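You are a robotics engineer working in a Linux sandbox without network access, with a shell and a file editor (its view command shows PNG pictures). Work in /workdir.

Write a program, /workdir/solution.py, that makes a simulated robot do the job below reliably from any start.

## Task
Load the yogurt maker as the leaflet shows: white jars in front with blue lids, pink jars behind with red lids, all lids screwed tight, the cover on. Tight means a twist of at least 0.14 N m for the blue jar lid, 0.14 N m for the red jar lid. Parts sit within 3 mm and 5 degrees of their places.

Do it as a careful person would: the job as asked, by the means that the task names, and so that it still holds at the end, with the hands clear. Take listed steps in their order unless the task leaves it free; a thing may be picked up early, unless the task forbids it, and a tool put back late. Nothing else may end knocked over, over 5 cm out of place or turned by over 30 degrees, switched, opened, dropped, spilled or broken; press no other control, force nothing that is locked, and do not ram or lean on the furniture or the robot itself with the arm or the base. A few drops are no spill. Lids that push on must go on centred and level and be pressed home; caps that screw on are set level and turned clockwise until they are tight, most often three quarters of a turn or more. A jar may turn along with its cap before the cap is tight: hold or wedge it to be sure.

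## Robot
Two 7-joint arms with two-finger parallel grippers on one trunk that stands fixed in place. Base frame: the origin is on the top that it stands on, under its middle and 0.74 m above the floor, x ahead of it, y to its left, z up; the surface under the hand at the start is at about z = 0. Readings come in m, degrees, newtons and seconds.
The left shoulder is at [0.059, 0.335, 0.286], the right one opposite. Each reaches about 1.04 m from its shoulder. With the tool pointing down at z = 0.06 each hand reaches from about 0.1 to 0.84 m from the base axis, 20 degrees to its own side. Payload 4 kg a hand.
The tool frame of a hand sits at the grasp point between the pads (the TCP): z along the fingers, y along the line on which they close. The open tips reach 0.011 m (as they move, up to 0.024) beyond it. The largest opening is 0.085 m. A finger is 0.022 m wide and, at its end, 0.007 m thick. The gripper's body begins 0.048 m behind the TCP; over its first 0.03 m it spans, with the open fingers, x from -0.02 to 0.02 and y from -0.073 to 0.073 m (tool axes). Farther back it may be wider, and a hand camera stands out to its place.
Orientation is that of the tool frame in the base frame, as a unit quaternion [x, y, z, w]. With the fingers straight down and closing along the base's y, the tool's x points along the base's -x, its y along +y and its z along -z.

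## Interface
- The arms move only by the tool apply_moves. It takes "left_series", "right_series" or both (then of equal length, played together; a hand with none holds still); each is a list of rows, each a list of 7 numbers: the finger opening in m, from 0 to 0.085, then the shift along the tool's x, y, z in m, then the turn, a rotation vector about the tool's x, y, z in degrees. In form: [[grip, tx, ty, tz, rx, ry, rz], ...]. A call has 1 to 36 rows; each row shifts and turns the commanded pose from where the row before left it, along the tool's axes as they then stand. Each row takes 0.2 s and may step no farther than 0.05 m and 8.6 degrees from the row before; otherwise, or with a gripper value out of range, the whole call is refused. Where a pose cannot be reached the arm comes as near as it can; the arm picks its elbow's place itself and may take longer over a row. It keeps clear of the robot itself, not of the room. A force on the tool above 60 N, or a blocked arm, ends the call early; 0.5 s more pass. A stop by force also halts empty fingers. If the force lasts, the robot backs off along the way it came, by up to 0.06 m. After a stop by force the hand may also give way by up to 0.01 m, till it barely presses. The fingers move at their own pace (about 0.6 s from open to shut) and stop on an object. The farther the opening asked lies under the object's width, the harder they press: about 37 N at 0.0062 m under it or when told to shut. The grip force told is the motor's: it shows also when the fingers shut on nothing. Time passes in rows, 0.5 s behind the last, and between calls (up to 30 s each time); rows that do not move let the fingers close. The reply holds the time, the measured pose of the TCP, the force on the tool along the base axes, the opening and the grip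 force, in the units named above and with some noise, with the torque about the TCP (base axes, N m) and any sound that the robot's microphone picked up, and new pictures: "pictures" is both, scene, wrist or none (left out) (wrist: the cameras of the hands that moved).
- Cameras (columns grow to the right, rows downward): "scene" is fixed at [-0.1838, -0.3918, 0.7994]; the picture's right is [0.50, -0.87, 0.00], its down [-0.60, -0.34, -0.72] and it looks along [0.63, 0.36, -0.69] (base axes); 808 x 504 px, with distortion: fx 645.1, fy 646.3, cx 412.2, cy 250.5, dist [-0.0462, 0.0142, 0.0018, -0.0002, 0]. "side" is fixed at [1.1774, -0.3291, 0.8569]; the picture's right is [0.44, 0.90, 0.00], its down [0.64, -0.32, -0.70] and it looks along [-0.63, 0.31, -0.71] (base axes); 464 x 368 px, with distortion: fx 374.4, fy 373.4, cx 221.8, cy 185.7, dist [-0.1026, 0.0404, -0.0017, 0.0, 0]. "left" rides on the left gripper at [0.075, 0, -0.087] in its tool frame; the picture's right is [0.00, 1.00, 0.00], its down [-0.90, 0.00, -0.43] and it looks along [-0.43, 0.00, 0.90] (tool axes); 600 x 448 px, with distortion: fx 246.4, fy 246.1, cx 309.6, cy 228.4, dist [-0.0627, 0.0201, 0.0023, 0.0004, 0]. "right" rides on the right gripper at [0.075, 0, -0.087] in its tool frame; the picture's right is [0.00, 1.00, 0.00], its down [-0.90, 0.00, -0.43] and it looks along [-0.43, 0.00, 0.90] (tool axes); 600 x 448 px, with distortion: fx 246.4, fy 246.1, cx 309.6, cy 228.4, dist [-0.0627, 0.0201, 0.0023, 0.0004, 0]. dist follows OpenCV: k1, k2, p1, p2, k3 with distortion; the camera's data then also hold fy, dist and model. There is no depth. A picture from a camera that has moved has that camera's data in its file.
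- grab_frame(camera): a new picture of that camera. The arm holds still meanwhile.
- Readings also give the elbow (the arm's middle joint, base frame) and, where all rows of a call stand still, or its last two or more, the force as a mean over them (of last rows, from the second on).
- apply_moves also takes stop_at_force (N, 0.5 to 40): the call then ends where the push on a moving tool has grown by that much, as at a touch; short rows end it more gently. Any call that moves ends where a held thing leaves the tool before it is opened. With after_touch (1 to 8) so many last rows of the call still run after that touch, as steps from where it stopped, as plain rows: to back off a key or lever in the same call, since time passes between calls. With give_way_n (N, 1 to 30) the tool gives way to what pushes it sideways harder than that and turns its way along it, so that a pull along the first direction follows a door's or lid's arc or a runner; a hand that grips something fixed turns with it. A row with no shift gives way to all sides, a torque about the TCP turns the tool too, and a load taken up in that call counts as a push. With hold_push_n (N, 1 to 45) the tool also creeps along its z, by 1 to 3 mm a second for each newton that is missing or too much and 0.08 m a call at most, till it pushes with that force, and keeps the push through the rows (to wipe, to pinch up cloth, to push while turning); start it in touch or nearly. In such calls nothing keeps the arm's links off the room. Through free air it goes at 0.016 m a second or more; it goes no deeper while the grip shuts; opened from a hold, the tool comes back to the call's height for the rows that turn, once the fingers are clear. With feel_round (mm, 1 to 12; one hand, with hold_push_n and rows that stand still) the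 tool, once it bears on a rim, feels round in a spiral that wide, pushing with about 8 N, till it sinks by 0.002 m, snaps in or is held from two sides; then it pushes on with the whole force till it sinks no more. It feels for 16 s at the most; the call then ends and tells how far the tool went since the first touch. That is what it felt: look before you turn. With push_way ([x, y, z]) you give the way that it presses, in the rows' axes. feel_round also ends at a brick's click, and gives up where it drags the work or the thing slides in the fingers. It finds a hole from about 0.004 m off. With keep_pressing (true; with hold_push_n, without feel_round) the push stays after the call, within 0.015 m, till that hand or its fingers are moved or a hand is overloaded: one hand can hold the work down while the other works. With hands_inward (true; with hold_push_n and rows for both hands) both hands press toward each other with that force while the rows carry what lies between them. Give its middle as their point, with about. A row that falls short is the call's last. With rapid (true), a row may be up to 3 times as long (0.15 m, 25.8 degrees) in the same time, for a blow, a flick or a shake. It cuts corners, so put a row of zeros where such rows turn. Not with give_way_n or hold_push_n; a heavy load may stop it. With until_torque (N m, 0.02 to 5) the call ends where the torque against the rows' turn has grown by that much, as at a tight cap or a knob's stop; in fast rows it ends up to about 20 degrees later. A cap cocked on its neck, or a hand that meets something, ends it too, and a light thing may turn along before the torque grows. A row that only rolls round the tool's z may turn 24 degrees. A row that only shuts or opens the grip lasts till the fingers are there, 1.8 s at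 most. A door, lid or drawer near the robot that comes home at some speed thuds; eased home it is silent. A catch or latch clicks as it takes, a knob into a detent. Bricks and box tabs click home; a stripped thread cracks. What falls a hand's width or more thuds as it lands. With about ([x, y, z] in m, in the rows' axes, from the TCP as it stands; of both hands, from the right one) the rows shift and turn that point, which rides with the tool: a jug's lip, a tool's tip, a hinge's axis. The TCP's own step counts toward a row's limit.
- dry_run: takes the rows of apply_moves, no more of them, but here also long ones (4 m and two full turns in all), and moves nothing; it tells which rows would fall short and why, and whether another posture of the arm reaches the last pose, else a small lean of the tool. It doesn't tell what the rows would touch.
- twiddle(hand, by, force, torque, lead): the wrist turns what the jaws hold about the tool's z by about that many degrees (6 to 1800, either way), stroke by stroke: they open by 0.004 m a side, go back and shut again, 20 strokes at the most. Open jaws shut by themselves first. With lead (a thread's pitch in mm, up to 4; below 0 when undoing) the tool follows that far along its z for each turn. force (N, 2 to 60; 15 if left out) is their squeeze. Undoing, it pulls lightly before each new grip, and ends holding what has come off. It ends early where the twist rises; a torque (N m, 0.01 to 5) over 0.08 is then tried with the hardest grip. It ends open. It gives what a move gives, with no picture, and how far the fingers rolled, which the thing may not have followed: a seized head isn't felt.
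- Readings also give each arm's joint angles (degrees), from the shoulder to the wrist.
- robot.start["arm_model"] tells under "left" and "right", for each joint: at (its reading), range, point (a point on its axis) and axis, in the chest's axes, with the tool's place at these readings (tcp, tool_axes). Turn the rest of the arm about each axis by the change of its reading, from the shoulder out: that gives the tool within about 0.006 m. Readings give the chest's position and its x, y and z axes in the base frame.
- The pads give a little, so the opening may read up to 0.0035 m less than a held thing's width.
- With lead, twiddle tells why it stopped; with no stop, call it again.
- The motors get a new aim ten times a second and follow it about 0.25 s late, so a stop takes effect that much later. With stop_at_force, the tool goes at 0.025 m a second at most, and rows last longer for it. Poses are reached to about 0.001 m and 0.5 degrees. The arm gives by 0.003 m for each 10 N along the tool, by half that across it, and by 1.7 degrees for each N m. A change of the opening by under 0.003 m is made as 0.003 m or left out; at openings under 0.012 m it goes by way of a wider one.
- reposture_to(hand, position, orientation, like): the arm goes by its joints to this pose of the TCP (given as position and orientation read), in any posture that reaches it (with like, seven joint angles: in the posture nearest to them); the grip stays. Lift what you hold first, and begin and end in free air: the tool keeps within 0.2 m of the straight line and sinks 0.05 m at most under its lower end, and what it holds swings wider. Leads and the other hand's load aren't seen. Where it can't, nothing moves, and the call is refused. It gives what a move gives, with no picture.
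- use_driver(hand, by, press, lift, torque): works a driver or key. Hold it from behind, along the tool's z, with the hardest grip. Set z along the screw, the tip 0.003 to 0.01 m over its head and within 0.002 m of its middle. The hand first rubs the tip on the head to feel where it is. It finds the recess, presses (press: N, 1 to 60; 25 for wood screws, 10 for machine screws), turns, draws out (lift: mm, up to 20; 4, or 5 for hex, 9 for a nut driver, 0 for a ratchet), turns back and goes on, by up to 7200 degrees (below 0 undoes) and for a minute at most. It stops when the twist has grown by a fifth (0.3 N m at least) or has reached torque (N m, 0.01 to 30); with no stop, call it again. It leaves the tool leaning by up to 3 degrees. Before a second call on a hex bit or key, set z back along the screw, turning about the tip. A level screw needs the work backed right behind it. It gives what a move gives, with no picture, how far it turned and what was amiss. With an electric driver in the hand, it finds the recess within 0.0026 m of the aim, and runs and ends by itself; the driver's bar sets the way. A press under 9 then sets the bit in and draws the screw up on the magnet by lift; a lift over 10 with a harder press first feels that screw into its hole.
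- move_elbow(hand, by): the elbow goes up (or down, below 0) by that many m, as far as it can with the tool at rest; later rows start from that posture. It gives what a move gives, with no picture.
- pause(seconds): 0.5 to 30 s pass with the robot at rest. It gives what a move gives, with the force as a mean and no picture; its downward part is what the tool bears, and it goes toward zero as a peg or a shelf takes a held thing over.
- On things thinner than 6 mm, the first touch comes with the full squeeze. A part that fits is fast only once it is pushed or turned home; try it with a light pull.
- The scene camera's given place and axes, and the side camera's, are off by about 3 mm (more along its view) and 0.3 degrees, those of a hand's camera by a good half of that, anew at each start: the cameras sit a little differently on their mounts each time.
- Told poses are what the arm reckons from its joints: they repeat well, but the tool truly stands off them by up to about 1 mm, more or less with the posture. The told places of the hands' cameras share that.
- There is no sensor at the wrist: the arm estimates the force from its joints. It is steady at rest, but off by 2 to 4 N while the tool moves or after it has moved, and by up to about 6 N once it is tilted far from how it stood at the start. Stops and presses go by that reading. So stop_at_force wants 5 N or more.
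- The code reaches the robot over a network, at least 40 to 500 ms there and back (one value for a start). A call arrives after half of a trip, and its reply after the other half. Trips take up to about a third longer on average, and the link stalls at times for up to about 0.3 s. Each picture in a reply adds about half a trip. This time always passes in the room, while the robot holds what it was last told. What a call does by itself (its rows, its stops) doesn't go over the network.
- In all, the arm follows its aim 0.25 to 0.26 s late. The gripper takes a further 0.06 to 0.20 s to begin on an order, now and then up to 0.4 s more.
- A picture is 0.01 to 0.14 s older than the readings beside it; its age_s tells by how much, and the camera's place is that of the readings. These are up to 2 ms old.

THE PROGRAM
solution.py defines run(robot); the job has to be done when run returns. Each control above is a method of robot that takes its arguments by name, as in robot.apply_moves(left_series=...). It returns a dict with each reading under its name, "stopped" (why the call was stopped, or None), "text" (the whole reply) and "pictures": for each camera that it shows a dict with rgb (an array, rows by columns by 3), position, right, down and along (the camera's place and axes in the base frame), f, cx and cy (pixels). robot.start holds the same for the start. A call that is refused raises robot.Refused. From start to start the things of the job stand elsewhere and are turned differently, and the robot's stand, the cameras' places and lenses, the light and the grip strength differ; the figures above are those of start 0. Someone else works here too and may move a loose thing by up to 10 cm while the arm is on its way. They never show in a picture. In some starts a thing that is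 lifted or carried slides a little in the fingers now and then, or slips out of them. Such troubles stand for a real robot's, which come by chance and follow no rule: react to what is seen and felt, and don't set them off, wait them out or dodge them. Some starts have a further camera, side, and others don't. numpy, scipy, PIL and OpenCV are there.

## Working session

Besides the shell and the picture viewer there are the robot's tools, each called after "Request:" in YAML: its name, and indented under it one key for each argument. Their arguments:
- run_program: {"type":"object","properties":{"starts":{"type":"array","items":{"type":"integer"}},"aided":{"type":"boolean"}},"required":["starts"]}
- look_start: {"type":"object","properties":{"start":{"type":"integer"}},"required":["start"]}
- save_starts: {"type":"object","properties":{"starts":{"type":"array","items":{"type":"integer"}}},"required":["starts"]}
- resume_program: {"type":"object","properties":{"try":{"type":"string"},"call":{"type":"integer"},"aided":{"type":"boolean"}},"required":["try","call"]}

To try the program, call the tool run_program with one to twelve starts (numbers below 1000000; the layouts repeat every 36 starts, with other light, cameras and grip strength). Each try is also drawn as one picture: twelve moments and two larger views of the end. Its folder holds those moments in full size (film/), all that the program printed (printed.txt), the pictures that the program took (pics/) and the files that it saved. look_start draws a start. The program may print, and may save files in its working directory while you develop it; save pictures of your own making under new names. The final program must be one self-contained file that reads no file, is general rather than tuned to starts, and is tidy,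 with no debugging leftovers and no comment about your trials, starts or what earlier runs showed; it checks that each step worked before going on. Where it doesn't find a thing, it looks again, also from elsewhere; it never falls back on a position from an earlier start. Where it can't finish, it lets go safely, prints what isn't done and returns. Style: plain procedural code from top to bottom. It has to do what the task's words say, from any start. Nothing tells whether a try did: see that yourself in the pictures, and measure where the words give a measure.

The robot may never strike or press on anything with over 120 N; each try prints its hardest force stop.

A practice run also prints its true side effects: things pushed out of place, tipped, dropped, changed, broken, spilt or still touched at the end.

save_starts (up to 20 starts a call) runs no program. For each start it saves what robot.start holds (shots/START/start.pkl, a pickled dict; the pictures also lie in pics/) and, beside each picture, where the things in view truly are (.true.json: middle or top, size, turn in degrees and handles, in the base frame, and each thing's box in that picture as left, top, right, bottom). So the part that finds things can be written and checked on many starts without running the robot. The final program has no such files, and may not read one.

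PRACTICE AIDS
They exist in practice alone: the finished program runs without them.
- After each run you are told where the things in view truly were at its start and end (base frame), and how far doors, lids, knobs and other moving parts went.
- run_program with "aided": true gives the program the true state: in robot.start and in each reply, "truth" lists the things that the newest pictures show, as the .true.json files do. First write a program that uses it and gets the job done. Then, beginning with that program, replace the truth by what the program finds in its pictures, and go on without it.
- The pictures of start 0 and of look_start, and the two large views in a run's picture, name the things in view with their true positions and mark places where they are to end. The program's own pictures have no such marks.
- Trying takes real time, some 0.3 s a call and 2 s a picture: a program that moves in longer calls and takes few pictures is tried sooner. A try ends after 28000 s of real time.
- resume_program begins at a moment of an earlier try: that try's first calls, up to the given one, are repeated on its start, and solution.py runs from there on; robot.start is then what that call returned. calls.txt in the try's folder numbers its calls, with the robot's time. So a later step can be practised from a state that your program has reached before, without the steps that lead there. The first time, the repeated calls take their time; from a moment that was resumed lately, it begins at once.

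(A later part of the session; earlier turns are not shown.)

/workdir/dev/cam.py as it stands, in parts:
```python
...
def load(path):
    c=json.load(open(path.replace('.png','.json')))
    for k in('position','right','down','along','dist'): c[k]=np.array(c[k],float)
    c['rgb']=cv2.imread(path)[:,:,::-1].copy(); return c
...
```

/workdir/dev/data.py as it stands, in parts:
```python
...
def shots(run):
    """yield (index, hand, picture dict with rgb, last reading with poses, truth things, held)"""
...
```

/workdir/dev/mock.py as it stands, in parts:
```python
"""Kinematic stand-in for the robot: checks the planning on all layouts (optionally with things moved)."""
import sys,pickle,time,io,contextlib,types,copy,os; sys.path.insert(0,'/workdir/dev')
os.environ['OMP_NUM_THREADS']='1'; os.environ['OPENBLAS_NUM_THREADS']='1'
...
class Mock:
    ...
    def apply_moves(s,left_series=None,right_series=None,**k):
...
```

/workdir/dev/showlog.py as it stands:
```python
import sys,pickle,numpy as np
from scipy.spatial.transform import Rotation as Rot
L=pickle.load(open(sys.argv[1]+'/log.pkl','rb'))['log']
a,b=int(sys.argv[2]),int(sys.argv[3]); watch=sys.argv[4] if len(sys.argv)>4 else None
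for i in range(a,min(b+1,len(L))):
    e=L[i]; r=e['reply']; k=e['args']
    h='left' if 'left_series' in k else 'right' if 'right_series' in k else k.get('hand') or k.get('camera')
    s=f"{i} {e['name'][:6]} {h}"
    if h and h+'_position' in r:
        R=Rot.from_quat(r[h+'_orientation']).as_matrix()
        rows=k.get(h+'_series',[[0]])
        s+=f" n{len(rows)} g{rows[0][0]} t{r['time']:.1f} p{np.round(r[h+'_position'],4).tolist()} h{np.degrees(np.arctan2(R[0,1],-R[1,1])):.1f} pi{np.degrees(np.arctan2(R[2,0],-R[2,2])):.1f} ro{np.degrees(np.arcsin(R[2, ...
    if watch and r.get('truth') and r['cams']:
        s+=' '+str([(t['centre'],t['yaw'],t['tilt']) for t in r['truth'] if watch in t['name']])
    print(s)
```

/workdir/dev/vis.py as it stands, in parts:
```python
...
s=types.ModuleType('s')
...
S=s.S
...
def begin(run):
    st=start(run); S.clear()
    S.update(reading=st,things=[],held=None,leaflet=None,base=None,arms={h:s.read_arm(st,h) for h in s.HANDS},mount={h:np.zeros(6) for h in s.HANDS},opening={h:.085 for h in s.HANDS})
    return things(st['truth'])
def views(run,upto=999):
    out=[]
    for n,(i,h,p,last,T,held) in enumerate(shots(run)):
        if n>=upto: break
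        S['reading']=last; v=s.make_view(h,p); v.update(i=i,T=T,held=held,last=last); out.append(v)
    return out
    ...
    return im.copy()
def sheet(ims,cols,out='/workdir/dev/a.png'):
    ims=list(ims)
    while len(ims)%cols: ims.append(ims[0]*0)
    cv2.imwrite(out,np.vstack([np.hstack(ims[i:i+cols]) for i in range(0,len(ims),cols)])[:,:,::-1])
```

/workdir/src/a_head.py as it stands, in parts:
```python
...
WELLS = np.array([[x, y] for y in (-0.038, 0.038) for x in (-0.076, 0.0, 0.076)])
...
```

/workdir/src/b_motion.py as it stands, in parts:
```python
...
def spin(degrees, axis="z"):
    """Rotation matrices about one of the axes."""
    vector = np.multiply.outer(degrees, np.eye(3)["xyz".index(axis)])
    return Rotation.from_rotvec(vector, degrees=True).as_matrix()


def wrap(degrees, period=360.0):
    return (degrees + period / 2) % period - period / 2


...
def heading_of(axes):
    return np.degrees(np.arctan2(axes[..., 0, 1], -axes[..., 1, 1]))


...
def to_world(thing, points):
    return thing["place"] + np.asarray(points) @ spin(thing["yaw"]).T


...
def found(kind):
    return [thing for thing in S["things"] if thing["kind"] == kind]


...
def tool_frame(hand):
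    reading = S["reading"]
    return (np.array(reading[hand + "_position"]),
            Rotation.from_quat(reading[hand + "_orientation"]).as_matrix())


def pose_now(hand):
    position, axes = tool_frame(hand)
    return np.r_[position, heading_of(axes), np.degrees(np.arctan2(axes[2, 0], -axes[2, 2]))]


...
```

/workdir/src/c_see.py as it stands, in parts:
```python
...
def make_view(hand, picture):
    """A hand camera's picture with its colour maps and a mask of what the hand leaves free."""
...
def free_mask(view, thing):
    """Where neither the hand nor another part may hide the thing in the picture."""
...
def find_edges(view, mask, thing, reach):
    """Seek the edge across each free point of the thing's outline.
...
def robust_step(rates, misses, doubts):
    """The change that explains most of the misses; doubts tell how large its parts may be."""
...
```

Request:
run_program:
  starts: [3,2,29,35]
  aided: true

```text
start 3: the program ran to its end; ended at 467 s after 225 calls; force stops 0; side effects: none; picture: runs/021_start3/film.png
truly, at the start (base frame, m): yogurt maker base middle [0.623, 0.096, 0.027], turned 0.0 degrees; white yogurt jar middle [0.408, -0.1, 0.033], turned -70.0 degrees; white yogurt jar middle [0.386, 0.165, 0.033], turned -3.0 degrees; white yogurt jar middle [0.223, -0.088, 0.033], turned -17.0 degrees; pink yogurt jar middle [0.42, 0.053, 0.033], turned -16.0 degrees; pink yogurt jar middle [0.329, 0.018, 0.033], turned -120.0 degrees; pink yogurt jar middle [0.296, 0.211, 0.033], turned -20.0 degrees; clear cover middle [0.925, 0.068, 0.039], turned 2.0 degrees; blue jar lid middle [0.5, -0.094, 0.007], turned 12.0 degrees; blue jar lid middle [0.655, -0.075, 0.007], turned 63.0 degrees; blue jar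 lid middle [0.714, -0.162, 0.007], turned 16.0 degrees; red jar lid middle [0.575, -0.095, 0.007], turned 0.0 degrees; red jar lid middle [0.769, -0.073, 0.007], turned -115.0 degrees; red jar lid middle [0.864, -0.201, 0.007], turned 29.0 degrees; yogurt maker leaflet middle [0.623, 0.32, 0.133], turned -3.0 degrees
truly, at the end (base frame, m): yogurt maker base middle [0.623, 0.096, 0.027], turned 0.0 degrees; white yogurt jar middle [0.408, -0.1, 0.033], turned -70.0 degrees; white yogurt jar middle [0.386, 0.165, 0.033], turned -3.0 degrees; white yogurt jar middle [0.223, -0.088, 0.033], turned -17.0 degrees; pink yogurt jar middle [0.699, 0.134, 0.051], turned 23.0 degrees; pink yogurt jar middle [0.623, 0.133, 0.051], turned -68.0 degrees; pink yogurt jar middle [0.546, 0.135, 0.051], turned 10.0 degrees; clear cover middle [0.925, 0.068, 0.039], turned 2.0 degrees; blue jar lid middle [0.5, -0.094, 0.007], turned 12.0 degrees; blue jar lid middle [0.655, -0.075, 0.007], turned 63.0 degrees; blue jar lid middle [0.714, -0.162, 0.007], turned 16.0 degrees; red jar lid middle [0.699, 0.134, 0.079], turned -65.0 degrees; red jar lid middle [0.596, 0.135, 0.074], turned -137.0 degrees; red jar lid middle [0.864, -0.201, 0.007], turned 29.0 degrees
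[185 t388] confirm red lid False q0.32 [0.614  0.1333 0.077 ] err [25.8 -0.9 40. ] TILT 64
[185 t388] PUT False red lid 4 off [0. 0.] yaw 0.0
[198 t407] search 6 ['red lid']
[211 t434] search 12 ['red lid']
[225 t466] search 12 ['red lid']
Not done: not found: red lid

start 2: the program ran to its end; ended at 329 s after 157 calls; force stops 0; side effects: none; picture: runs/021_start2/film.png
truly, at the start (base frame, m): yogurt maker base middle [0.495, -0.167, 0.027], turned -40.0 degrees; white yogurt jar middle [0.267, -0.099, 0.033], turned -72.0 degrees; white yogurt jar middle [0.251, 0.03, 0.033], turned -41.0 degrees; white yogurt jar middle [0.112, 0.023, 0.033], turned -45.0 degrees; pink yogurt jar middle [0.387, 0.031, 0.033], turned -25.0 degrees; pink yogurt jar middle [0.145, -0.127, 0.033], turned -40.0 degrees; pink yogurt jar middle [0.339, 0.173, 0.033], turned -38.0 degrees; clear cover middle [0.69, -0.383, 0.039], turned -42.0 degrees; blue jar lid middle [0.233, -0.204, 0.007], turned -49.0 degrees; blue jar lid middle [0.417, -0.312, 0.007], turned -68.0 degrees; blue jar lid middle [0.447, -0.493, 0.007], turned -59.0 degrees; red jar lid middle [0.363, -0.247, 0.007], turned -44.0 degrees; red jar lid middle [0.347, -0.364, 0.007], turned -50.0 degrees; red jar lid middle [0.595, -0.519, 0.007], turned -31.0 degrees; yogurt maker leaflet middle [0.636, 0.045, 0.133], turned -43.0 degrees
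truly, at the end (base frame, m): yogurt maker base middle [0.495, -0.167, 0.027], turned -40.0 degrees; white yogurt jar middle [0.267, -0.099, 0.033], turned -72.0 degrees; white yogurt jar middle [0.251, 0.03, 0.033], turned -41.0 degrees; white yogurt jar middle [0.112, 0.023, 0.033], turned -45.0 degrees; pink yogurt jar middle [0.578, -0.186, 0.051], turned -42.0 degrees; pink yogurt jar middle [0.519, -0.137, 0.051], turned 3.0 degrees; pink yogurt jar middle [0.462, -0.088, 0.051], turned -40.0 degrees; clear cover middle [0.69, -0.383, 0.039], turned -42.0 degrees; blue jar lid middle [0.233, -0.204, 0.007], turned -49.0 degrees; blue jar lid middle [0.417, -0.312, 0.007], turned -68.0 degrees; blue jar lid middle [0.447, -0.493, 0.007], turned -59.0 degrees; red jar lid middle [0.363, -0.247, 0.007], turned -44.0 degrees; red jar lid middle [0.347, -0.364, 0.007], turned -50.0 degrees; red jar lid middle [0.674, -0.186, 0.027], turned 152.0 degrees
[45 t103] STOP stopped in row 4 (right hand): the held thing left the tool; the commanded pose is now the measured one
[46 t105] PICK False pink jar right 52 0 0.0
[58 t122] search 6 []
[117 t255] confirm red lid False q0.03 [ 0.5754 -0.1818  0.077 ] err [-98.5   0.2  78. ] TILT 119
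[117 t255] PUT False red lid 5 off [0. 0.] yaw 0.0
[130 t273] search 6 ['red lid']
[143 t300] search 12 ['red lid']
[157 t329] search 12 ['red lid']
Not done: not found: red lid

start 29: the program ran to its end; ended at 286 s after 150 calls; force stops 0; side effects: none; picture: runs/021_start29/film.png
truly, at the start (base frame, m): yogurt maker base middle [0.345, -0.221, 0.027], turned -91.0 degrees; white yogurt jar middle [0.201, -0.01, 0.033], turned -59.0 degrees; white yogurt jar middle [0.466, 0.074, 0.033], turned -99.0 degrees; white yogurt jar middle [0.139, 0.148, 0.033], turned -98.0 degrees; pink yogurt jar middle [0.346, -0.028, 0.033], turned -96.0 degrees; pink yogurt jar middle [0.284, 0.081, 0.033], turned -58.0 degrees; pink yogurt jar middle [0.455, 0.199, 0.033], turned -120.0 degrees; clear cover middle [0.382, -0.522, 0.039], turned -99.0 degrees; blue jar lid middle [0.186, -0.099, 0.007], turned -96.0 degrees; blue jar lid middle [0.204, -0.258, 0.007], turned -97.0 degrees; blue jar lid middle [0.138, -0.43, 0.007], turned -76.0 degrees; red jar lid middle [0.203, -0.184, 0.007], turned -91.0 degrees; red jar lid middle [0.198, -0.349, 0.007], turned -99.0 degrees; red jar lid middle [0.135, -0.528, 0.007], turned -101.0 degrees; yogurt maker leaflet middle [0.614, -0.106, 0.133], turned -90.0 degrees
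truly, at the end (base frame, m): yogurt maker base middle [0.345, -0.221, 0.027], turned -91.0 degrees; white yogurt jar middle [0.201, -0.01, 0.033], turned -59.0 degrees; white yogurt jar middle [0.466, 0.074, 0.033], turned -99.0 degrees; white yogurt jar middle [0.139, 0.148, 0.033], turned -98.0 degrees; pink yogurt jar middle [0.381, -0.298, 0.051], turned -94.0 degrees; pink yogurt jar middle [0.383, -0.147, 0.051], turned -103.0 degrees; pink yogurt jar middle [0.383, -0.223, 0.051], turned -156.0 degrees; clear cover middle [0.382, -0.522, 0.039], turned -99.0 degrees; blue jar lid middle [0.186, -0.099, 0.007], turned -96.0 degrees; blue jar lid middle [0.204, -0.258, 0.007], turned -97.0 degrees; blue jar lid middle [0.138, -0.43, 0.007], turned -76.0 degrees; red jar lid middle [0.365, -0.253, 0.074], turned 163.0 degrees; red jar lid middle [0.198, -0.349, 0.007], turned -99.0 degrees; red jar lid middle [0.135, -0.528, 0.007], turned -101.0 degrees
[57 t120] confirm pink jar False q0.00 [0.4536 0.1982 0.    ] err [45.6 60.2  0. ]
[58 t122] PICK False pink jar left 338 0 0.0768
[70 t137] search 6 []
[112 t222] confirm red lid False q0.33 [ 0.3785 -0.2897  0.077 ] err [ 15.3 -45.2  35. ] TILT 107
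[112 t222] PUT False red lid 5 off [0. 0.] yaw 0.0
[124 t236] search 6 ['red lid']
[136 t260] search 12 ['red lid']
[150 t286] search 12 ['red lid']
Not done: not found: red lid

start 35: the program ran to its end; ended at 712 s after 372 calls; force stops 0; side effects: none; picture: runs/021_start35/film.png
truly, at the start (base frame, m): yogurt maker base middle [0.616, 0.098, 0.027], turned -177.0 degrees; white yogurt jar middle [0.4, -0.006, 0.033], turned -8.0 degrees; white yogurt jar middle [0.328, 0.178, 0.033], turned 3.0 degrees; white yogurt jar middle [0.368, -0.134, 0.033], turned -16.0 degrees; pink yogurt jar middle [0.4, 0.094, 0.033], turned 7.0 degrees; pink yogurt jar middle [0.307, 0.018, 0.033], turned -7.0 degrees; pink yogurt jar middle [0.221, 0.19, 0.033], turned 24.0 degrees; clear cover middle [0.928, 0.075, 0.039], turned 3.0 degrees; blue jar lid middle [0.48, -0.113, 0.007], turned -52.0 degrees; blue jar lid middle [0.661, -0.081, 0.007], turned 6.0 degrees; blue jar lid middle [0.694, -0.205, 0.007], turned -101.0 degrees; red jar lid middle [0.579, -0.093, 0.007], turned -18.0 degrees; red jar lid middle [0.748, -0.119, 0.007], turned 17.0 degrees; red jar lid middle [0.941, -0.086, 0.007], turned 18.0 degrees; yogurt maker leaflet middle [0.619, 0.325, 0.133], turned 3.0 degrees
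truly, at the end (base frame, m): yogurt maker base middle [0.616, 0.098, 0.027], turned -177.0 degrees; white yogurt jar middle [0.615, 0.136, 0.051], turned -15.0 degrees; white yogurt jar middle [0.538, 0.131, 0.051], turned -23.0 degrees; white yogurt jar middle [0.691, 0.14, 0.051], turned -42.0 degrees; pink yogurt jar middle [0.694, 0.065, 0.051], turned 53.0 degrees; pink yogurt jar middle [0.617, 0.061, 0.051], turned -75.0 degrees; pink yogurt jar middle [0.541, 0.056, 0.051], turned -125.0 degrees; clear cover middle [0.928, 0.075, 0.039], turned 3.0 degrees; blue jar lid middle [0.72, 0.107, 0.074], turned 152.0 degrees; blue jar lid middle [0.661, -0.081, 0.007], turned 6.0 degrees; blue jar lid middle [0.694, -0.205, 0.007], turned -101.0 degrees; red jar lid middle [0.694, 0.065, 0.079], turned -102.0 degrees; red jar lid middle [0.617, 0.061, 0.079], turned -156.0 degrees; red jar lid middle [0.541, 0.056, 0.079], turned -163.0 degrees
[331 t640] confirm blue lid False q0.22 [0.6852 0.1443 0.077 ] err [-30.6  34.4  38. ] TILT 105
[331 t640] PUT False blue lid 0 off [0. 0.] yaw 0.0
[345 t660] search 6 ['blue lid']
[358 t685] search 12 ['blue lid']
[372 t711] search 12 ['blue lid']
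Not done: not found: blue lid
```

```bash
cd /workdir; cat runs/021_start3/events.txt | cut -c1-170 | head -80; python3 dev/showlog.py runs/021_start3 172 186 "red jar lid" | cut -c1-400
```

```text
[16 t28] search 6 []
[24 t52] calibrate left True q0.92 [ 0.6  0.9  1.3 -0.6  2.6  1.4]
[35 t77] calibrate right True q0.95 [ 0.5 -0.9  1.1 -7.3 -2.5 -1.7]
[38 t84] wall 1 -1.0
[42 t96] confirm pink jar True q0.82 [0.42   0.0519 0.    ] err [ 0.  -1.1  0. ]
[44 t101] confirm pink jar True q0.93 [0.4206 0.0519 0.    ] err [ 0.6 -1.1  0. ]
[47 t109] PICK True pink jar left 338 0 0.0536
[49 t112] confirm base True q0.79 [0.6225 0.0946 0.    ] err [-0.5 -1.4  0. ] yaw 0.1
[51 t119] lower False foot 0.0183 0.0536 [-0.3, 0.3, -1.4]
[54 t122] confirm pink jar True q0.62 [0.7    0.1315 0.018 ] err [ 1.  -1.5  0. ]
[54 t122] PUT True pink jar 5 off [ 1.7 -1.2] yaw 0.0
[56 t126] confirm pink jar True q0.82 [0.329  0.0159 0.    ] err [ 0.  -2.1  0. ]
[58 t131] confirm pink jar True q0.90 [0.3293 0.016  0.    ] err [ 0.3 -2.   0. ]
[61 t138] PICK True pink jar left 308 0 0.0539
[63 t141] confirm base True q0.75 [0.6225 0.0952 0.    ] err [-0.5 -0.8  0. ] yaw -0.0
[65 t148] lower False foot 0.0185 0.0539 [-0.3, 0.7, -1.4]
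[68 t152] confirm pink jar True q0.60 [0.6239 0.1316 0.018 ] err [ 0.9 -1.4 -0. ]
[68 t152] PUT True pink jar 4 off [ 1.4 -1.6] yaw 0.0
[70 t155] confirm pink jar True q0.82 [0.2963 0.2093 0.    ] err [ 0.3 -1.7  0. ]
[72 t160] confirm pink jar True q0.90 [0.2963 0.2095 0.    ] err [ 0.3 -1.5  0. ]
[75 t168] PICK True pink jar left 330 0 0.0531
[77 t171] confirm base True q0.84 [0.6226 0.0955 0.    ] err [-0.4 -0.5  0. ] yaw 0.0
[79 t178] lower False foot 0.0182 0.0531 [0.3, -0.6, -1.6]
[82 t182] confirm pink jar True q0.65 [0.5473 0.1331 0.018 ] err [ 1.3 -1.9  0. ]
[82 t182] PUT True pink jar 3 off [ 0.8 -0.3] yaw 0.0
[84 t185] confirm red lid True q0.97 [ 0.5754 -0.0962  0.    ] err [ 0.4 -1.2  0. ]
[86 t191] confirm red lid True q1.00 [ 0.5753 -0.0957  0.    ] err [ 0.3 -0.7  0. ]
[89 t198] PICK True red lid left 338 0 0.0545
[91 t200] confirm base True q0.83 [0.6223 0.0945 0.    ] err [-0.7 -1.5  0. ] yaw -0.2
[93 t205] lower False foot 0.0776 0.0545 [0.6, -1.2, 0.5]
[96 t207] confirm red lid True q0.53 [0.6991 0.1311 0.077 ] err [ 0.1 -1.9  0. ]
[96 t207] PUT True red lid 5 off [ 0.6 -1.1] yaw 0.0
[98 t209] confirm base True q0.84 [0.6224 0.0949 0.    ] err [-0.6 -1.1  0. ] yaw -0.1
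[103 t226] turn left 240 16 touch 0.0771 twist -0.1 [-4.4, 0.2, 15.4] 0.0365
[108 t245] turn left 240 16 touch 0.0751 twist 0.03 [-2.4, 0.1, 15.4] 0.036
[113 t257] turn left 45 29 touch 0.0724 twist 0.02 [-3.7, 0.4, 26.7] 0.0348
[114 t257] STOP stopped in row 1 (left hand): the held thing left the tool; the commanded pose is now the measured one
[119 t268] turn left 45 29 touch 0.0723 twist -0.06 [-3.0, -1.3, 26.9] 0.0348
[120 t268] STOP stopped in row 1 (left hand): the held thing left the tool; the commanded pose is now the measured one
[125 t278] turn left 45 29 touch 0.0722 twist 0.08 [-3.5, -2.6, 27.0] 0.0348
[126 t278] STOP stopped in row 1 (left hand): the held thing left the tool; the commanded pose is now the measured one
[131 t289] turn left 45 29 touch 0.0723 twist 0.06 [-4.8, -1.2, 28.2] 0.0351
[132 t289] STOP stopped in row 1 (left hand): the held thing left the tool; the commanded pose is now the measured one
[137 t300] turn left 45 29 touch 0.0723 twist 0.1 [-2.5, -0.2, 27.6] 0.0357
[138 t300] STOP stopped in row 1 (left hand): the held thing left the tool; the commanded pose is now the measured one
[143 t310] turn left 45 29 touch 0.0723 twist 0.1 [-4.9, -1.1, 27.7] 0.0345
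[144 t310] STOP stopped in row 1 (left hand): the held thing left the tool; the commanded pose is now the measured one
[149 t321] turn left 45 29 touch 0.0725 twist -0.07 [-4.1, -0.3, 27.3] 0.036
[150 t321] STOP stopped in row 1 (left hand): the held thing left the tool; the commanded pose is now the measured one
[155 t331] turn left 45 29 touch 0.0724 twist 0.23 [-4.1, -0.7, 28.6] 0.0351
[156 t331] STOP stopped in row 1 (left hand): the held thing left the tool; the commanded pose is now the measured one
[161 t342] turn left 45 29 touch 0.0724 twist 0.01 [-3.5, -1.7, 29.8] 0.0351
[162 t342] STOP stopped in row 1 (left hand): the held thing left the tool; the commanded pose is now the measured one
[167 t353] turn left 45 29 touch 0.0724 twist 0.12 [-2.5, -1.0, 28.3] 0.0351
[168 t353] STOP stopped in row 1 (left hand): the held thing left the tool; the commanded pose is now the measured one
[173 t366] confirm red lid True q1.00 [ 0.7685 -0.0731  0.    ] err [-0.5 -0.1  0. ]
[175 t372] confirm red lid True q0.97 [ 0.7688 -0.0729  0.    ] err [-0.2  0.1  0. ]
[178 t378] PICK True red lid right 52 15 0.0545
[180 t381] confirm base True q0.79 [0.6216 0.0961 0.    ] err [-1.4  0.1  0. ] yaw -0.3
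[182 t385] lower False foot 0.0839 0.0545 [0.1, -0.2, 0.8]
[185 t388] confirm red lid False q0.32 [0.614  0.1333 0.077 ] err [25.8 -0.9 40. ] TILT 64
[185 t388] PUT False red lid 4 off [0. 0.] yaw 0.0
[198 t407] search 6 ['red lid']
[211 t434] search 12 ['red lid']
[225 t466] search 12 ['red lid']
172 apply_ right n18 g0.074 t366.3 p[0.7659, -0.0743, 0.1296] h52.4 pi15.0 ro-0.0 F[1.3, 0.5, 1.1] T[0.06, 0.32, 0.26] w0.0739  
173 grab_f right [([0.699, 0.134, 0.079], -65.0, 0), ([0.769, -0.073, 0.007], -115.0, 0), ([0.864, -0.201, 0.007], 29.0, 0)]
174 apply_ right n22 g0.074 t372.0 p[0.7676, -0.0759, 0.045] h52.4 pi15.0 ro-0.0 F[0.6, 0.1, 2.1] T[0.23, 0.18, 0.56] w0.0739 {'stop_at_force': 6} 
175 grab_f right [([0.699, 0.134, 0.079], -65.0, 0), ([0.769, -0.073, 0.007], -115.0, 0), ([0.864, -0.201, 0.007], 29.0, 0)]
176 apply_ right n5 g0.074 t374.3 p[0.7673, -0.0763, 0.0266] h52.4 pi15.0 ro-0.0 F[1.8, -0.7, 1.8] T[0.3, 0.2, 0.52] w0.0739 {'stop_at_force': 6} 
177 apply_ right n2 g0.0 t376.1 p[0.7675, -0.0762, 0.027] h52.4 pi15.0 ro-0.0 F[1.7, -0.9, 1.8] T[0.33, 0.19, 0.52] w0.0545  
178 apply_ right n6 g0.0 t378.1 p[0.767, -0.0756, 0.1292] h52.5 pi15.0 ro-0.0 F[-0.4, -0.3, -1.3] T[0.29, 0.04, 0.17] w0.0545  
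179 apply_ right n9 g0.0 t380.8 p[0.6193, 0.1308, 0.13] h30.1 pi15.2 ro0.3 F[1.0, -0.6, 0.3] T[0.27, 0.31, 0.26] w0.0545  
180 grab_f right [([0.699, 0.134, 0.079], -65.0, 0), ([0.623, 0.133, 0.11], -138.0, 0), ([0.864, -0.201, 0.007], 29.0, 0)]
181 apply_ right n1 g0.0 t382.2 p[0.6187, 0.1324, 0.1306] h30.3 pi15.0 ro0.1 F[-0.1, -0.8, -0.9] T[0.38, -0.05, 0.14] w0.0545  
182 apply_ right n9 g0.0 t384.6 p[0.6189, 0.1328, 0.1109] h30.3 pi15.1 ro0.0 F[0.1, -0.2, 0.8] T[0.4, 0.08, 0.37] w0.0545 {'stop_at_force': 6} stopped in row 8 (right hand): the force on the tool changed by as muc
183 apply_ right n2 g0.064 t386.4 p[0.6183, 0.1327, 0.1109] h29.8 pi15.1 ro0.1 F[0.0, -1.4, 0.0] T[0.58, 0.11, 0.45] w0.0641  
184 apply_ right n2 g0.064 t387.6 p[0.6189, 0.1329, 0.1309] h29.8 pi15.1 ro0.2 F[-0.7, 1.0, -1.0] T[0.13, 0.02, 0.33] w0.0641  
185 grab_f right [([0.699, 0.134, 0.079], -65.0, 0), ([0.596, 0.135, 0.074], -137.0, 64), ([0.864, -0.201, 0.007], 29.0, 0)]
186 apply_ right n15 g0.064 t392.0 p[0.3212, -0.2512, 0.3998] h10.0 pi0.0 ro-0.2 F[3.2, -2.2, -2.2] T[0.64, 0.38, 0.08] w0.0641  
```

```bash
cd /workdir; python3 dev/showlog.py runs/021_start2 111 117 "red jar lid" | cut -c1-230; python3 dev/showlog.py runs/021_start29 106 112 "red jar lid" | cut -c1-230; python3 dev/showlog.py runs/021_start35 325 331 "blue jar lid" | cut -c1-230; for r in 2 29 35; do grep -E "lower|PUT|confirm .* lid" runs/021_start$r/events.txt | cut -c1-110| tail -9; echo; done; ls runs/021_start3/pics | tail -32 | head -14
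```

```text
111 apply_ right n12 g0.0 t248.5 p[0.577, -0.1878, 0.1282] h-9.9 pi0.2 ro-0.1 F[0.2, -0.6, -0.2] T[0.02, 0.03, -0.09] w0.0544  
112 grab_f right [([0.363, -0.247, 0.007], -44.0, 0), ([0.347, -0.364, 0.007], -50.0, 0), ([0.578, -0.187, 0.111], -56.0, 0)]
113 apply_ right n1 g0.0 t249.9 p[0.5749, -0.1862, 0.1276] h-10.3 pi0.1 ro-0.2 F[0.4, 0.1, -0.3] T[-0.06, 0.06, -0.03] w0.0544  
114 apply_ right n9 g0.0 t252.3 p[0.5753, -0.1851, 0.1075] h-10.2 pi0.1 ro-0.2 F[1.1, -0.5, 1.3] T[0.11, 0.05, 0.0] w0.0544 {'stop_at_force': 6} stopped in row 8 (right hand): the force on the tool changed by as muc
115 apply_ right n2 g0.064 t253.8 p[0.5753, -0.1851, 0.1074] h-10.2 pi0.1 ro-0.2 F[1.3, -0.5, 0.9] T[0.12, 0.06, 0.0] w0.0641  
116 apply_ right n2 g0.064 t254.9 p[0.5751, -0.1856, 0.1279] h-10.3 pi0.3 ro0.3 F[1.0, -1.9, -0.3] T[0.24, 0.0, -0.12] w0.0641  
117 grab_f right [([0.363, -0.247, 0.007], -44.0, 0), ([0.347, -0.364, 0.007], -50.0, 0), ([0.674, -0.186, 0.027], 152.0, 119)]
106 apply_ left n8 g0.0 t215.8 p[0.3804, -0.2949, 0.1295] h-68.1 pi15.0 ro-0.0 F[0.6, 0.9, 0.1] T[0.03, 0.02, 0.13] w0.0547  
107 grab_f left [([0.382, -0.299, 0.111], -136.0, 0), ([0.198, -0.349, 0.007], -99.0, 0), ([0.135, -0.528, 0.007], -101.0, 0)]
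108 apply_ left n1 g0.0 t216.9 p[0.3795, -0.296, 0.1296] h-68.0 pi15.0 ro0.0 F[0.8, 0.9, 0.2] T[0.08, 0.06, 0.07] w0.0547  
109 apply_ left n9 g0.0 t219.2 p[0.3795, -0.2959, 0.1093] h-68.0 pi14.8 ro-0.0 F[1.2, 0.1, 0.0] T[0.02, 0.15, -0.02] w0.0547 {'stop_at_force': 6} stopped in row 8 (left hand): the force on the tool changed by as much
110 apply_ left n2 g0.064 t220.5 p[0.3795, -0.296, 0.1095] h-68.0 pi15.0 ro0.0 F[1.3, 0.0, 0.0] T[0.02, 0.16, -0.02] w0.0637  
111 apply_ left n2 g0.064 t221.5 p[0.3792, -0.2958, 0.1308] h-68.0 pi15.0 ro0.0 F[0.4, 0.3, -0.3] T[0.06, 0.11, -0.01] w0.0637  
112 grab_f left [([0.365, -0.253, 0.074], 163.0, 107), ([0.198, -0.349, 0.007], -99.0, 0), ([0.135, -0.528, 0.007], -101.0, 0)]
325 apply_ left n12 g0.0 t634.9 p[0.6871, 0.1399, 0.1289] h-42.2 pi-0.0 ro-0.1 F[-2.3, 1.3, -0.2] T[-0.2, -0.39, -0.2] w0.0545  
326 grab_f left [([0.688, 0.141, 0.112], -49.0, 1), ([0.661, -0.081, 0.007], 6.0, 0), ([0.694, -0.205, 0.007], -101.0, 0)]
327 apply_ left n1 g0.0 t635.9 p[0.6892, 0.1421, 0.1291] h-41.6 pi0.0 ro-0.3 F[-1.0, 0.6, 0.2] T[-0.1, -0.07, -0.03] w0.0545  
328 apply_ left n9 g0.0 t638.2 p[0.689, 0.1413, 0.1068] h-41.7 pi0.1 ro-0.1 F[0.2, 0.1, -0.1] T[0.01, 0.1, -0.19] w0.0545 {'stop_at_force': 6} stopped in row 9 (left hand): the force on the tool changed by as much
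329 apply_ left n2 g0.064 t639.4 p[0.6897, 0.1424, 0.1073] h-41.7 pi0.1 ro-0.1 F[-0.4, 1.6, -0.4] T[-0.07, -0.02, -0.26] w0.0643  
330 apply_ left n2 g0.064 t640.5 p[0.6895, 0.1425, 0.1281] h-41.7 pi0.1 ro-0.1 F[0.1, 1.9, 1.2] T[-0.22, -0.12, -0.15] w0.0643  
331 grab_f left [([0.72, 0.107, 0.074], 152.0, 105), ([0.661, -0.081, 0.007], 6.0, 0), ([0.694, -0.205, 0.007], -101.0, 0)]
[85 t193] lower False foot 0.0177 0.054 [4.7, -2.3, 0.0]
[88 t196] PUT True pink jar 4 off [-0.3 -1.2] yaw 0.0
[99 t222] lower False foot 0.0179 0.054 [1.1, -1.3, -1.4]
[102 t226] PUT True pink jar 3 off [ 0.4 -0.9] yaw 0.0
[105 t234] confirm red lid True q1.00 [ 0.5936 -0.5186  0.    ] err [-1.4  0.4  0. ]
[107 t239] confirm red lid True q0.97 [ 0.5936 -0.5187  0.    ] err [-1.4  0.3  0. ]
[114 t252] lower False foot 0.0839 0.0544 [1.1, -0.5, 1.3]
[117 t255] confirm red lid False q0.03 [ 0.5754 -0.1818  0.077 ] err [-98.5   0.2  78. ] TILT 119
[117 t255] PUT False red lid 5 off [0. 0.] yaw 0.0

[81 t169] lower False foot 0.0182 0.0541 [0.3, 1.4, -0.1]
[84 t172] PUT True pink jar 4 off [-0.2 -2.1] yaw 0.0
[95 t195] lower False foot 0.0180 0.0531 [1.6, 0.2, -0.6]
[98 t198] PUT True pink jar 3 off [-1.5 -2. ] yaw 0.0
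[100 t202] confirm red lid True q1.00 [ 0.2015 -0.1844  0.    ] err [-1.5 -0.4  0. ]
[102 t208] confirm red lid True q0.80 [ 0.2014 -0.1841  0.    ] err [-1.6 -0.1  0. ]
[109 t219] lower False foot 0.0832 0.0547 [1.2, 0.1, 0.0]
[112 t222] confirm red lid False q0.33 [ 0.3785 -0.2897  0.077 ] err [ 15.3 -45.2  35. ] TILT 107
[112 t222] PUT False red lid 5 off [0. 0.] yaw 0.0

[300 t588] lower False foot 0.0210 0.0532 [-1.6, 2.1, 0.2]
[303 t591] PUT True white jar 1 off [ 0.9 -1.7] yaw 0.0
[314 t615] lower False foot 0.0342 0.054 [3.5, -0.6, -1.3]
[317 t617] PUT True white jar 2 off [ 0.9 -1. ] yaw 0.0
[319 t620] confirm blue lid True q1.00 [ 0.4792 -0.112   0.    ] err [-0.8  1.   0. ]
[321 t626] confirm blue lid True q1.00 [ 0.4794 -0.1123  0.    ] err [-0.6  0.7  0. ]
[328 t638] lower False foot 0.0828 0.0545 [0.2, 0.1, -0.1]
[331 t640] confirm blue lid False q0.22 [0.6852 0.1443 0.077 ] err [-30.6  34.4  38. ] TILT 105
[331 t640] PUT False blue lid 0 off [0. 0.] yaw 0.0

228_right.json
228_right.png
230_left.json
230_left.png
233_left.json
233_left.png
235_left.json
235_left.png
239_right.json
239_right.png
241_right.json
241_right.png
243_right.json
243_right.png
```

```bash
cd /workdir; cat > dev/pic.py <<'E'
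import sys; sys.path.insert(0,'/workdir/dev')
from data import *
# pic.py cols scale crop|- run:call ...
cols,scale,crop=int(sys.argv[1]),float(sys.argv[2]),sys.argv[3]
ims=[]
for a in sys.argv[4:]:
    run,calls=a.split(':'); calls=[int(c) for c in calls.split(',')]
    for i,h,p,last,T,held in shots('/workdir/runs/'+run):
        if i in calls:
            im=p['rgb'][:,:,::-1]
            if crop!='-': x0,y0,x1,y1=map(int,crop.split(',')); im=im[y0:y1,x0:x1]
            im=cv2.resize(im,None,fx=scale,fy=scale,interpolation=cv2.INTER_CUBIC)
            cv2.putText(im,f'{run[4:]}:{i}',(4,14),0,.5,(0,255,255),1); ims.append(im)
while len(ims)%cols: ims.append(ims[0]*0)
cv2.imwrite('/workdir/dev/a.png',np.vstack([np.hstack(ims[i:i+cols]) for i in range(0,len(ims),cols)]))
E
python3 dev/pic.py 3 2 190,130,430,330 021_start3:91,96,180 021_start2:112 021_start29:107 021_start35:326
```

```text
(no output)
```

View /workdir/dev/a.png

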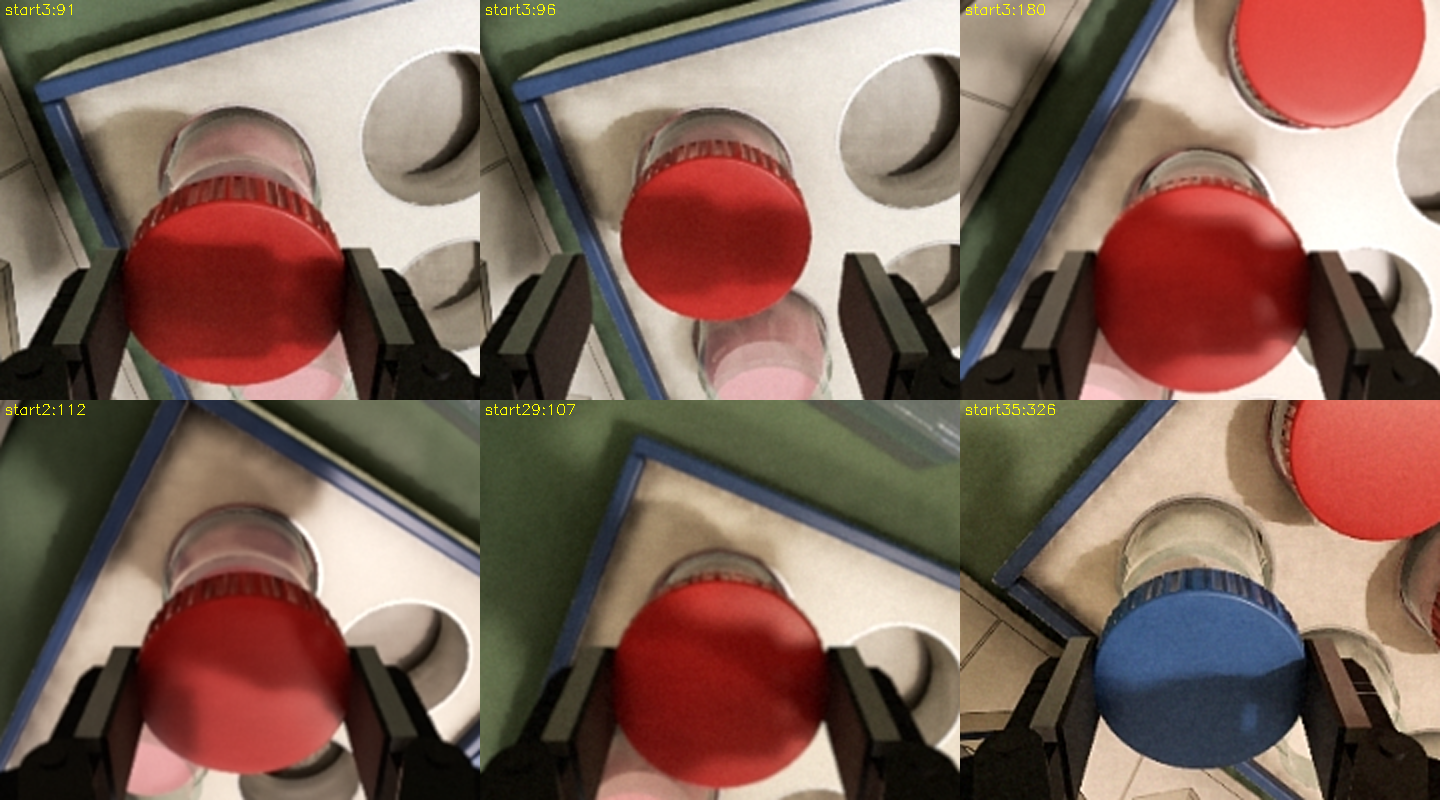

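```bash
cd /workdir; cat > solution.py <<'E'
import numpy as np
def run(robot):
    r = robot.start
    hand = min(("left", "right"), key=lambda h: r[h + "_position"][2])
    def show(r): print(round(r["time"], 1), r[hand + "_position"], r[hand + "_wrist_force"], r[hand + "_grip_width"], (r["stopped"] or "")[:250])
    show(r)
    r = robot.apply_moves(**{hand + "_series": [[0, 0, 0, 0, 0, 0, 0]] * 2}, hold_push_n=8, feel_round=4)
    show(r); print([l for l in r["text"].split("\n") if not l.startswith(("left_", "right_", "chest", "time"))])
    r = robot.apply_moves(**{hand + "_series": [[0.064, 0, 0, 0, 0, 0, 0]] * 2}); show(r)
    r = robot.apply_moves(**{hand + "_series": [[0.064, 0, 0, -0.02, 0, 0, 0]] * 2}); show(r)
E
```

```text
(no output)
```

Request:
resume_program:
  try: "021_start2"
  call: 114

```text
start 2: the program ran to its end; ended at 259 s after 3 calls; force stops 0; side effects: none; picture: runs/022_start2/film.png
truly, at the start (base frame, m): yogurt maker base middle [0.495, -0.167, 0.027], turned -40.0 degrees; white yogurt jar middle [0.267, -0.099, 0.033], turned -72.0 degrees; white yogurt jar middle [0.251, 0.03, 0.033], turned -41.0 degrees; white yogurt jar middle [0.112, 0.023, 0.033], turned -45.0 degrees; pink yogurt jar middle [0.387, 0.031, 0.033], turned -25.0 degrees; pink yogurt jar middle [0.145, -0.127, 0.033], turned -40.0 degrees; pink yogurt jar middle [0.339, 0.173, 0.033], turned -38.0 degrees; clear cover middle [0.69, -0.383, 0.039], turned -42.0 degrees; blue jar lid middle [0.233, -0.204, 0.007], turned -49.0 degrees; blue jar lid middle [0.417, -0.312, 0.007], turned -68.0 degrees; blue jar lid middle [0.447, -0.493, 0.007], turned -59.0 degrees; red jar lid middle [0.363, -0.247, 0.007], turned -44.0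 degrees; red jar lid middle [0.347, -0.364, 0.007], turned -50.0 degrees; red jar lid middle [0.595, -0.519, 0.007], turned -31.0 degrees; yogurt maker leaflet middle [0.636, 0.045, 0.133], turned -43.0 degrees
truly, at the end (base frame, m): yogurt maker base middle [0.495, -0.167, 0.027], turned -40.0 degrees; white yogurt jar middle [0.267, -0.099, 0.033], turned -72.0 degrees; white yogurt jar middle [0.251, 0.03, 0.033], turned -41.0 degrees; white yogurt jar middle [0.112, 0.023, 0.033], turned -45.0 degrees; pink yogurt jar middle [0.578, -0.186, 0.051], turned -42.0 degrees; pink yogurt jar middle [0.519, -0.137, 0.051], turned 3.0 degrees; pink yogurt jar middle [0.462, -0.088, 0.051], turned -40.0 degrees; clear cover middle [0.69, -0.383, 0.039], turned -42.0 degrees; blue jar lid middle [0.233, -0.204, 0.007], turned -49.0 degrees; blue jar lid middle [0.417, -0.312, 0.007], turned -68.0 degrees; blue jar lid middle [0.447, -0.493, 0.007], turned -59.0 degrees; red jar lid middle [0.363, -0.247, 0.007], turned -44.0 degrees; red jar lid middle [0.347, -0.364, 0.007], turned -50.0 degrees; red jar lid middle [0.578, -0.186, 0.084], turned -56.0 degrees; yogurt maker leaflet middle [0.636, 0.045, 0.133], turned -43.0 degrees
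252.3 [0.5754, -0.1853, 0.1076] [1.1, -0.5, 1.3] 0.0544 stopped in row 8 (right hand): the force on the tool changed by as much as was asked; the commanded pose now lies on the row's line, as far along as the tool got
256.0 [0.5763, -0.1861, 0.1007] [0.6, -2.1, 1.3] 0.0544 stopped in row 2 (right hand): it sank and bears again, or is held from two sides; the commanded pose is now the measured one
["right joints allow a turn about the tool's z of: [190.0, -240.0]", 'the right tool went since the first touch: [0.0003, -0.0006, -0.0066]', 'stopped in row 2 (right hand): it sank and bears again, or is held from two sides; the commanded pose is now the measured one']
257.4 [0.5764, -0.1861, 0.1006] [0.8, -2.0, 0.6] 0.0641 
258.5 [0.576, -0.1857, 0.1413] [0.6, -1.0, 1.0] 0.0641
```

Request:
resume_program:
  try: "021_start29"
  call: 109

```text
start 29: the program ran to its end; ended at 240 s after 3 calls; force stops 0; side effects: none; picture: runs/023_start29/film.png
truly, at the start (base frame, m): yogurt maker base middle [0.345, -0.221, 0.027], turned -91.0 degrees; white yogurt jar middle [0.201, -0.01, 0.033], turned -59.0 degrees; white yogurt jar middle [0.466, 0.074, 0.033], turned -99.0 degrees; white yogurt jar middle [0.139, 0.148, 0.033], turned -98.0 degrees; pink yogurt jar middle [0.346, -0.028, 0.033], turned -96.0 degrees; pink yogurt jar middle [0.284, 0.081, 0.033], turned -58.0 degrees; pink yogurt jar middle [0.455, 0.199, 0.033], turned -120.0 degrees; clear cover middle [0.382, -0.522, 0.039], turned -99.0 degrees; blue jar lid middle [0.186, -0.099, 0.007], turned -96.0 degrees; blue jar lid middle [0.204, -0.258, 0.007], turned -97.0 degrees; blue jar lid middle [0.138, -0.43, 0.007], turned -76.0 degrees; red jar lid middle [0.203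, -0.184, 0.007], turned -91.0 degrees; red jar lid middle [0.198, -0.349, 0.007], turned -99.0 degrees; red jar lid middle [0.135, -0.528, 0.007], turned -101.0 degrees; yogurt maker leaflet middle [0.614, -0.106, 0.133], turned -90.0 degrees
truly, at the end (base frame, m): yogurt maker base middle [0.345, -0.221, 0.027], turned -91.0 degrees; white yogurt jar middle [0.201, -0.01, 0.033], turned -59.0 degrees; white yogurt jar middle [0.466, 0.074, 0.033], turned -99.0 degrees; white yogurt jar middle [0.139, 0.148, 0.033], turned -98.0 degrees; pink yogurt jar middle [0.381, -0.298, 0.051], turned -88.0 degrees; pink yogurt jar middle [0.383, -0.147, 0.051], turned -103.0 degrees; pink yogurt jar middle [0.383, -0.223, 0.051], turned -156.0 degrees; clear cover middle [0.382, -0.522, 0.039], turned -99.0 degrees; blue jar lid middle [0.186, -0.099, 0.007], turned -96.0 degrees; blue jar lid middle [0.204, -0.258, 0.007], turned -97.0 degrees; blue jar lid middle [0.138, -0.43, 0.007], turned -76.0 degrees; red jar lid middle [0.381, -0.298, 0.084], turned -136.0 degrees; red jar lid middle [0.198, -0.349, 0.007], turned -99.0 degrees; red jar lid middle [0.135, -0.528, 0.007], turned -101.0 degrees; yogurt maker leaflet middle [0.614, -0.106, 0.133], turned -90.0 degrees
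219.2 [0.3795, -0.2959, 0.1092] [1.2, 0.1, 0.0] 0.0547 stopped in row 8 (left hand): the force on the tool changed by as much as was asked; the commanded pose now lies on the row's line, as far along as the tool got
236.7 [0.3793, -0.2942, 0.1021] [0.7, 1.5, 10.4] 0.0547 
["left joints allow a turn about the tool's z of: [200.0, -210.0]", 'the left tool went since the first touch: [-0.0014, 0.0037, -0.0052]']
238.5 [0.3793, -0.2941, 0.102] [1.5, 0.4, 1.3] 0.0637 
239.6 [0.3751, -0.2824, 0.1326] [1.3, 0.6, -0.2] 0.0637
```

```bash
cd /workdir; cat > dev/t12.py <<'E'
import sys; sys.path.insert(0,'/workdir/dev')
from vis import *
def fitz(views,thing):
    masks=[s.free_mask(v,thing) for v in views]
    for reach in (0.01,0.005,0.003,0.002):
        P,R,M=s.find_edges(views[0],masks[0],thing,reach)
        thing['place']=thing['place']+s.robust_step(R,M,np.array([.002,.002,.005]))
    return np.mean(np.abs(M)<1.5),len(M)
for run in sorted(glob.glob('/workdir/runs/021_*')):
    begin(run); L=pickle.load(open(run+'/log.pkl','rb'))['log']
    for i,h,p,last,T,held in shots(run):
        if not held: continue
        S['mount']=L[i]['mount']; S['reading']=last; S['things']=[dict(t) for t in L[i]['things']]; S['base']=s.found('base')[0]
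        pos,ax=s.tool_frame(h); bel=pos+ax@held['offset']
        th=min(s.found(held['kind']),key=lambda t:np.linalg.norm(t['place']-bel))
        tt=min([t for t in T if t['kind']==held['kind']],key=lambda t:np.linalg.norm(t['place']-bel))
        tb=[t for t in T if t['kind']=='base'][0]; b=[t for t in L[i+1]['things'] if t['kind']=='base'][0]
        w=int(np.argmin(np.linalg.norm(s.to_world(b,np.c_[s.WELLS,np.zeros(6)])[:,:2]-bel[:2],axis=1)))
        ew=s.to_world(b,[*s.WELLS[w],0])-s.to_world(tb,[*s.WELLS[w],0])
        R=s.spin(s.heading_of(ax))
        line=f"{run[-8:]} {i} {h[0]} p{s.pose_now(h)[4]:.0f} {held['kind'][-3:]} tilt{tt['tilt']} held {(bel-tt['place'])@R*1e3} well {ew@R*1e3} dyaw {s.wrap(b['yaw']-tb['yaw']):.1f}"
        if 'lid' in held['kind']:
            v=s.make_view(h,p); S['things']=[th]; q=fitz([v],th)
            jar=min([t for t in T if 'jar' in t['kind']],key=lambda t:np.linalg.norm((t['place']-bel)[:2]))
            line+=f" fit {(th['place']-tt['place'])@R*1e3} q{q[0]:.2f}/{q[1]} jar-in-well {(jar['place']-s.to_world(tb,[*s.WELLS[w],0]))[:2]@R[:2,:2]*1e3}"
        print(line)
E
python3 dev/t12.py
```

```text
1_start2 68 r p0 jar tilt0 held [-0.79  0.2  -0.  ] well [-0.61  0.63  0.  ] dyaw -0.1
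1_start2 83 l p0 jar tilt0 held [ 1.46  0.01 -0.5 ] well [-0.14 -0.41  0.  ] dyaw -0.1
1_start2 97 l p0 jar tilt0 held [0.81 0.01 0.4 ] well [0.04 0.37 0.  ] dyaw -0.2
1_start2 112 r p0 lid tilt0 held [-1.42 -0.9   0.6 ] well [-2.23  0.55  0.  ] dyaw -0.0 fit [-1.58 -0.06  0.28] q0.85/27 jar-in-well [1.21 0.96]
_start29 48 l p16 jar tilt1 held [ 0.7  -0.77  6.84] well [ 0.37 -1.31  0.  ] dyaw 0.1
_start29 79 l p-0 jar tilt0 held [-1.9   0.61 -0.29] well [-0.01 -1.27  0.  ] dyaw 0.1
_start29 93 l p0 jar tilt0 held [-0.25  0.1   0.3 ] well [ 0.23 -1.54  0.  ] dyaw 0.2
_start29 107 l p15 lid tilt0 held [-1.85  0.04  0.39] well [ 0.04 -1.46  0.  ] dyaw 0.2 fit [-2.54 -1.51 -3.32] q1.00/28 jar-in-well [ 0.07 -0.75]
1_start3 49 l p-0 jar tilt1 held [ 0.9  -0.28  0.1 ] well [-0.62 -1.28  0.  ] dyaw 0.1
1_start3 63 l p0 jar tilt0 held [ 0.59 -0.29 -0.4 ] well [-0.53 -0.76  0.  ] dyaw -0.0
1_start3 77 l p0 jar tilt0 held [0.84 0.06 1.  ] well [-0.47 -0.56  0.  ] dyaw 0.0
1_start3 91 l p-0 lid tilt0 held [ 0.37 -0.11  0.3 ] well [-0.09 -1.82  0.  ] dyaw -0.2 fit [ 1.2  -0.81  1.25] q0.96/27 jar-in-well [ 0.26 -0.97]
1_start3 180 r p15 lid tilt0 held [-0.84 -0.17  0.01] well [-0.95  0.7   0.  ] dyaw -0.3 fit [-3.05 -0.04 -3.17] q0.96/27 jar-in-well [-0.5  -0.86]
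_start35 49 l p-0 jar tilt0 held [ 0.04 -0.13  0.91] well [-1.37  0.8   0.  ] dyaw 0.2
_start35 63 l p0 jar tilt0 held [-0.36  0.46  0.2 ] well [-1.51 -0.54  0.  ] dyaw -0.1
_start35 79 r p0 jar tilt0 held [ 2.04  0.08 -0.39] well [0.51 1.4  0.  ] dyaw 0.1
_start35 96 l p0 lid tilt0 held [-1.5  -0.91 -1.2 ] well [-1.29  1.09  0.  ] dyaw 0.4 fit [0.05 0.25 0.53] q0.93/27 jar-in-well [0.12 0.01]
_start35 187 r p15 lid tilt0 held [ 0.83 -0.04  0.29] well [0.88 1.37 0.  ] dyaw -0.0 fit [-0.92  0.53 -2.54] q1.00/27 jar-in-well [-0.44 -0.96]
_start35 235 r p45 lid tilt0 held [-0.12  0.26  0.58] well [1.2  0.98 0.  ] dyaw 0.0 fit [ 1.23  0.68 -3.18] q1.00/29 jar-in-well [0.53 0.76]
_start35 284 l p0 jar tilt0 held [-0.15 -0.98  0.51] well [-2.02 -0.73  0.  ] dyaw -0.1
_start35 298 l p-0 jar tilt0 held [-0.39 -0.64 -0.1 ] well [-1.83  0.54  0.  ] dyaw -0.1
_start35 312 l p0 jar tilt0 held [-0.56 -0.09  0.2 ] well [-1.49 -0.7   0.  ] dyaw -0.0
_start35 326 l p-0 lid tilt1 held [-0.17 -1.37 -0.1 ] well [-1.37  0.75  0.  ] dyaw -0.0 fit [-0.14 -0.84  1.01] q1.00/26 jar-in-well [0.76 0.79]
```

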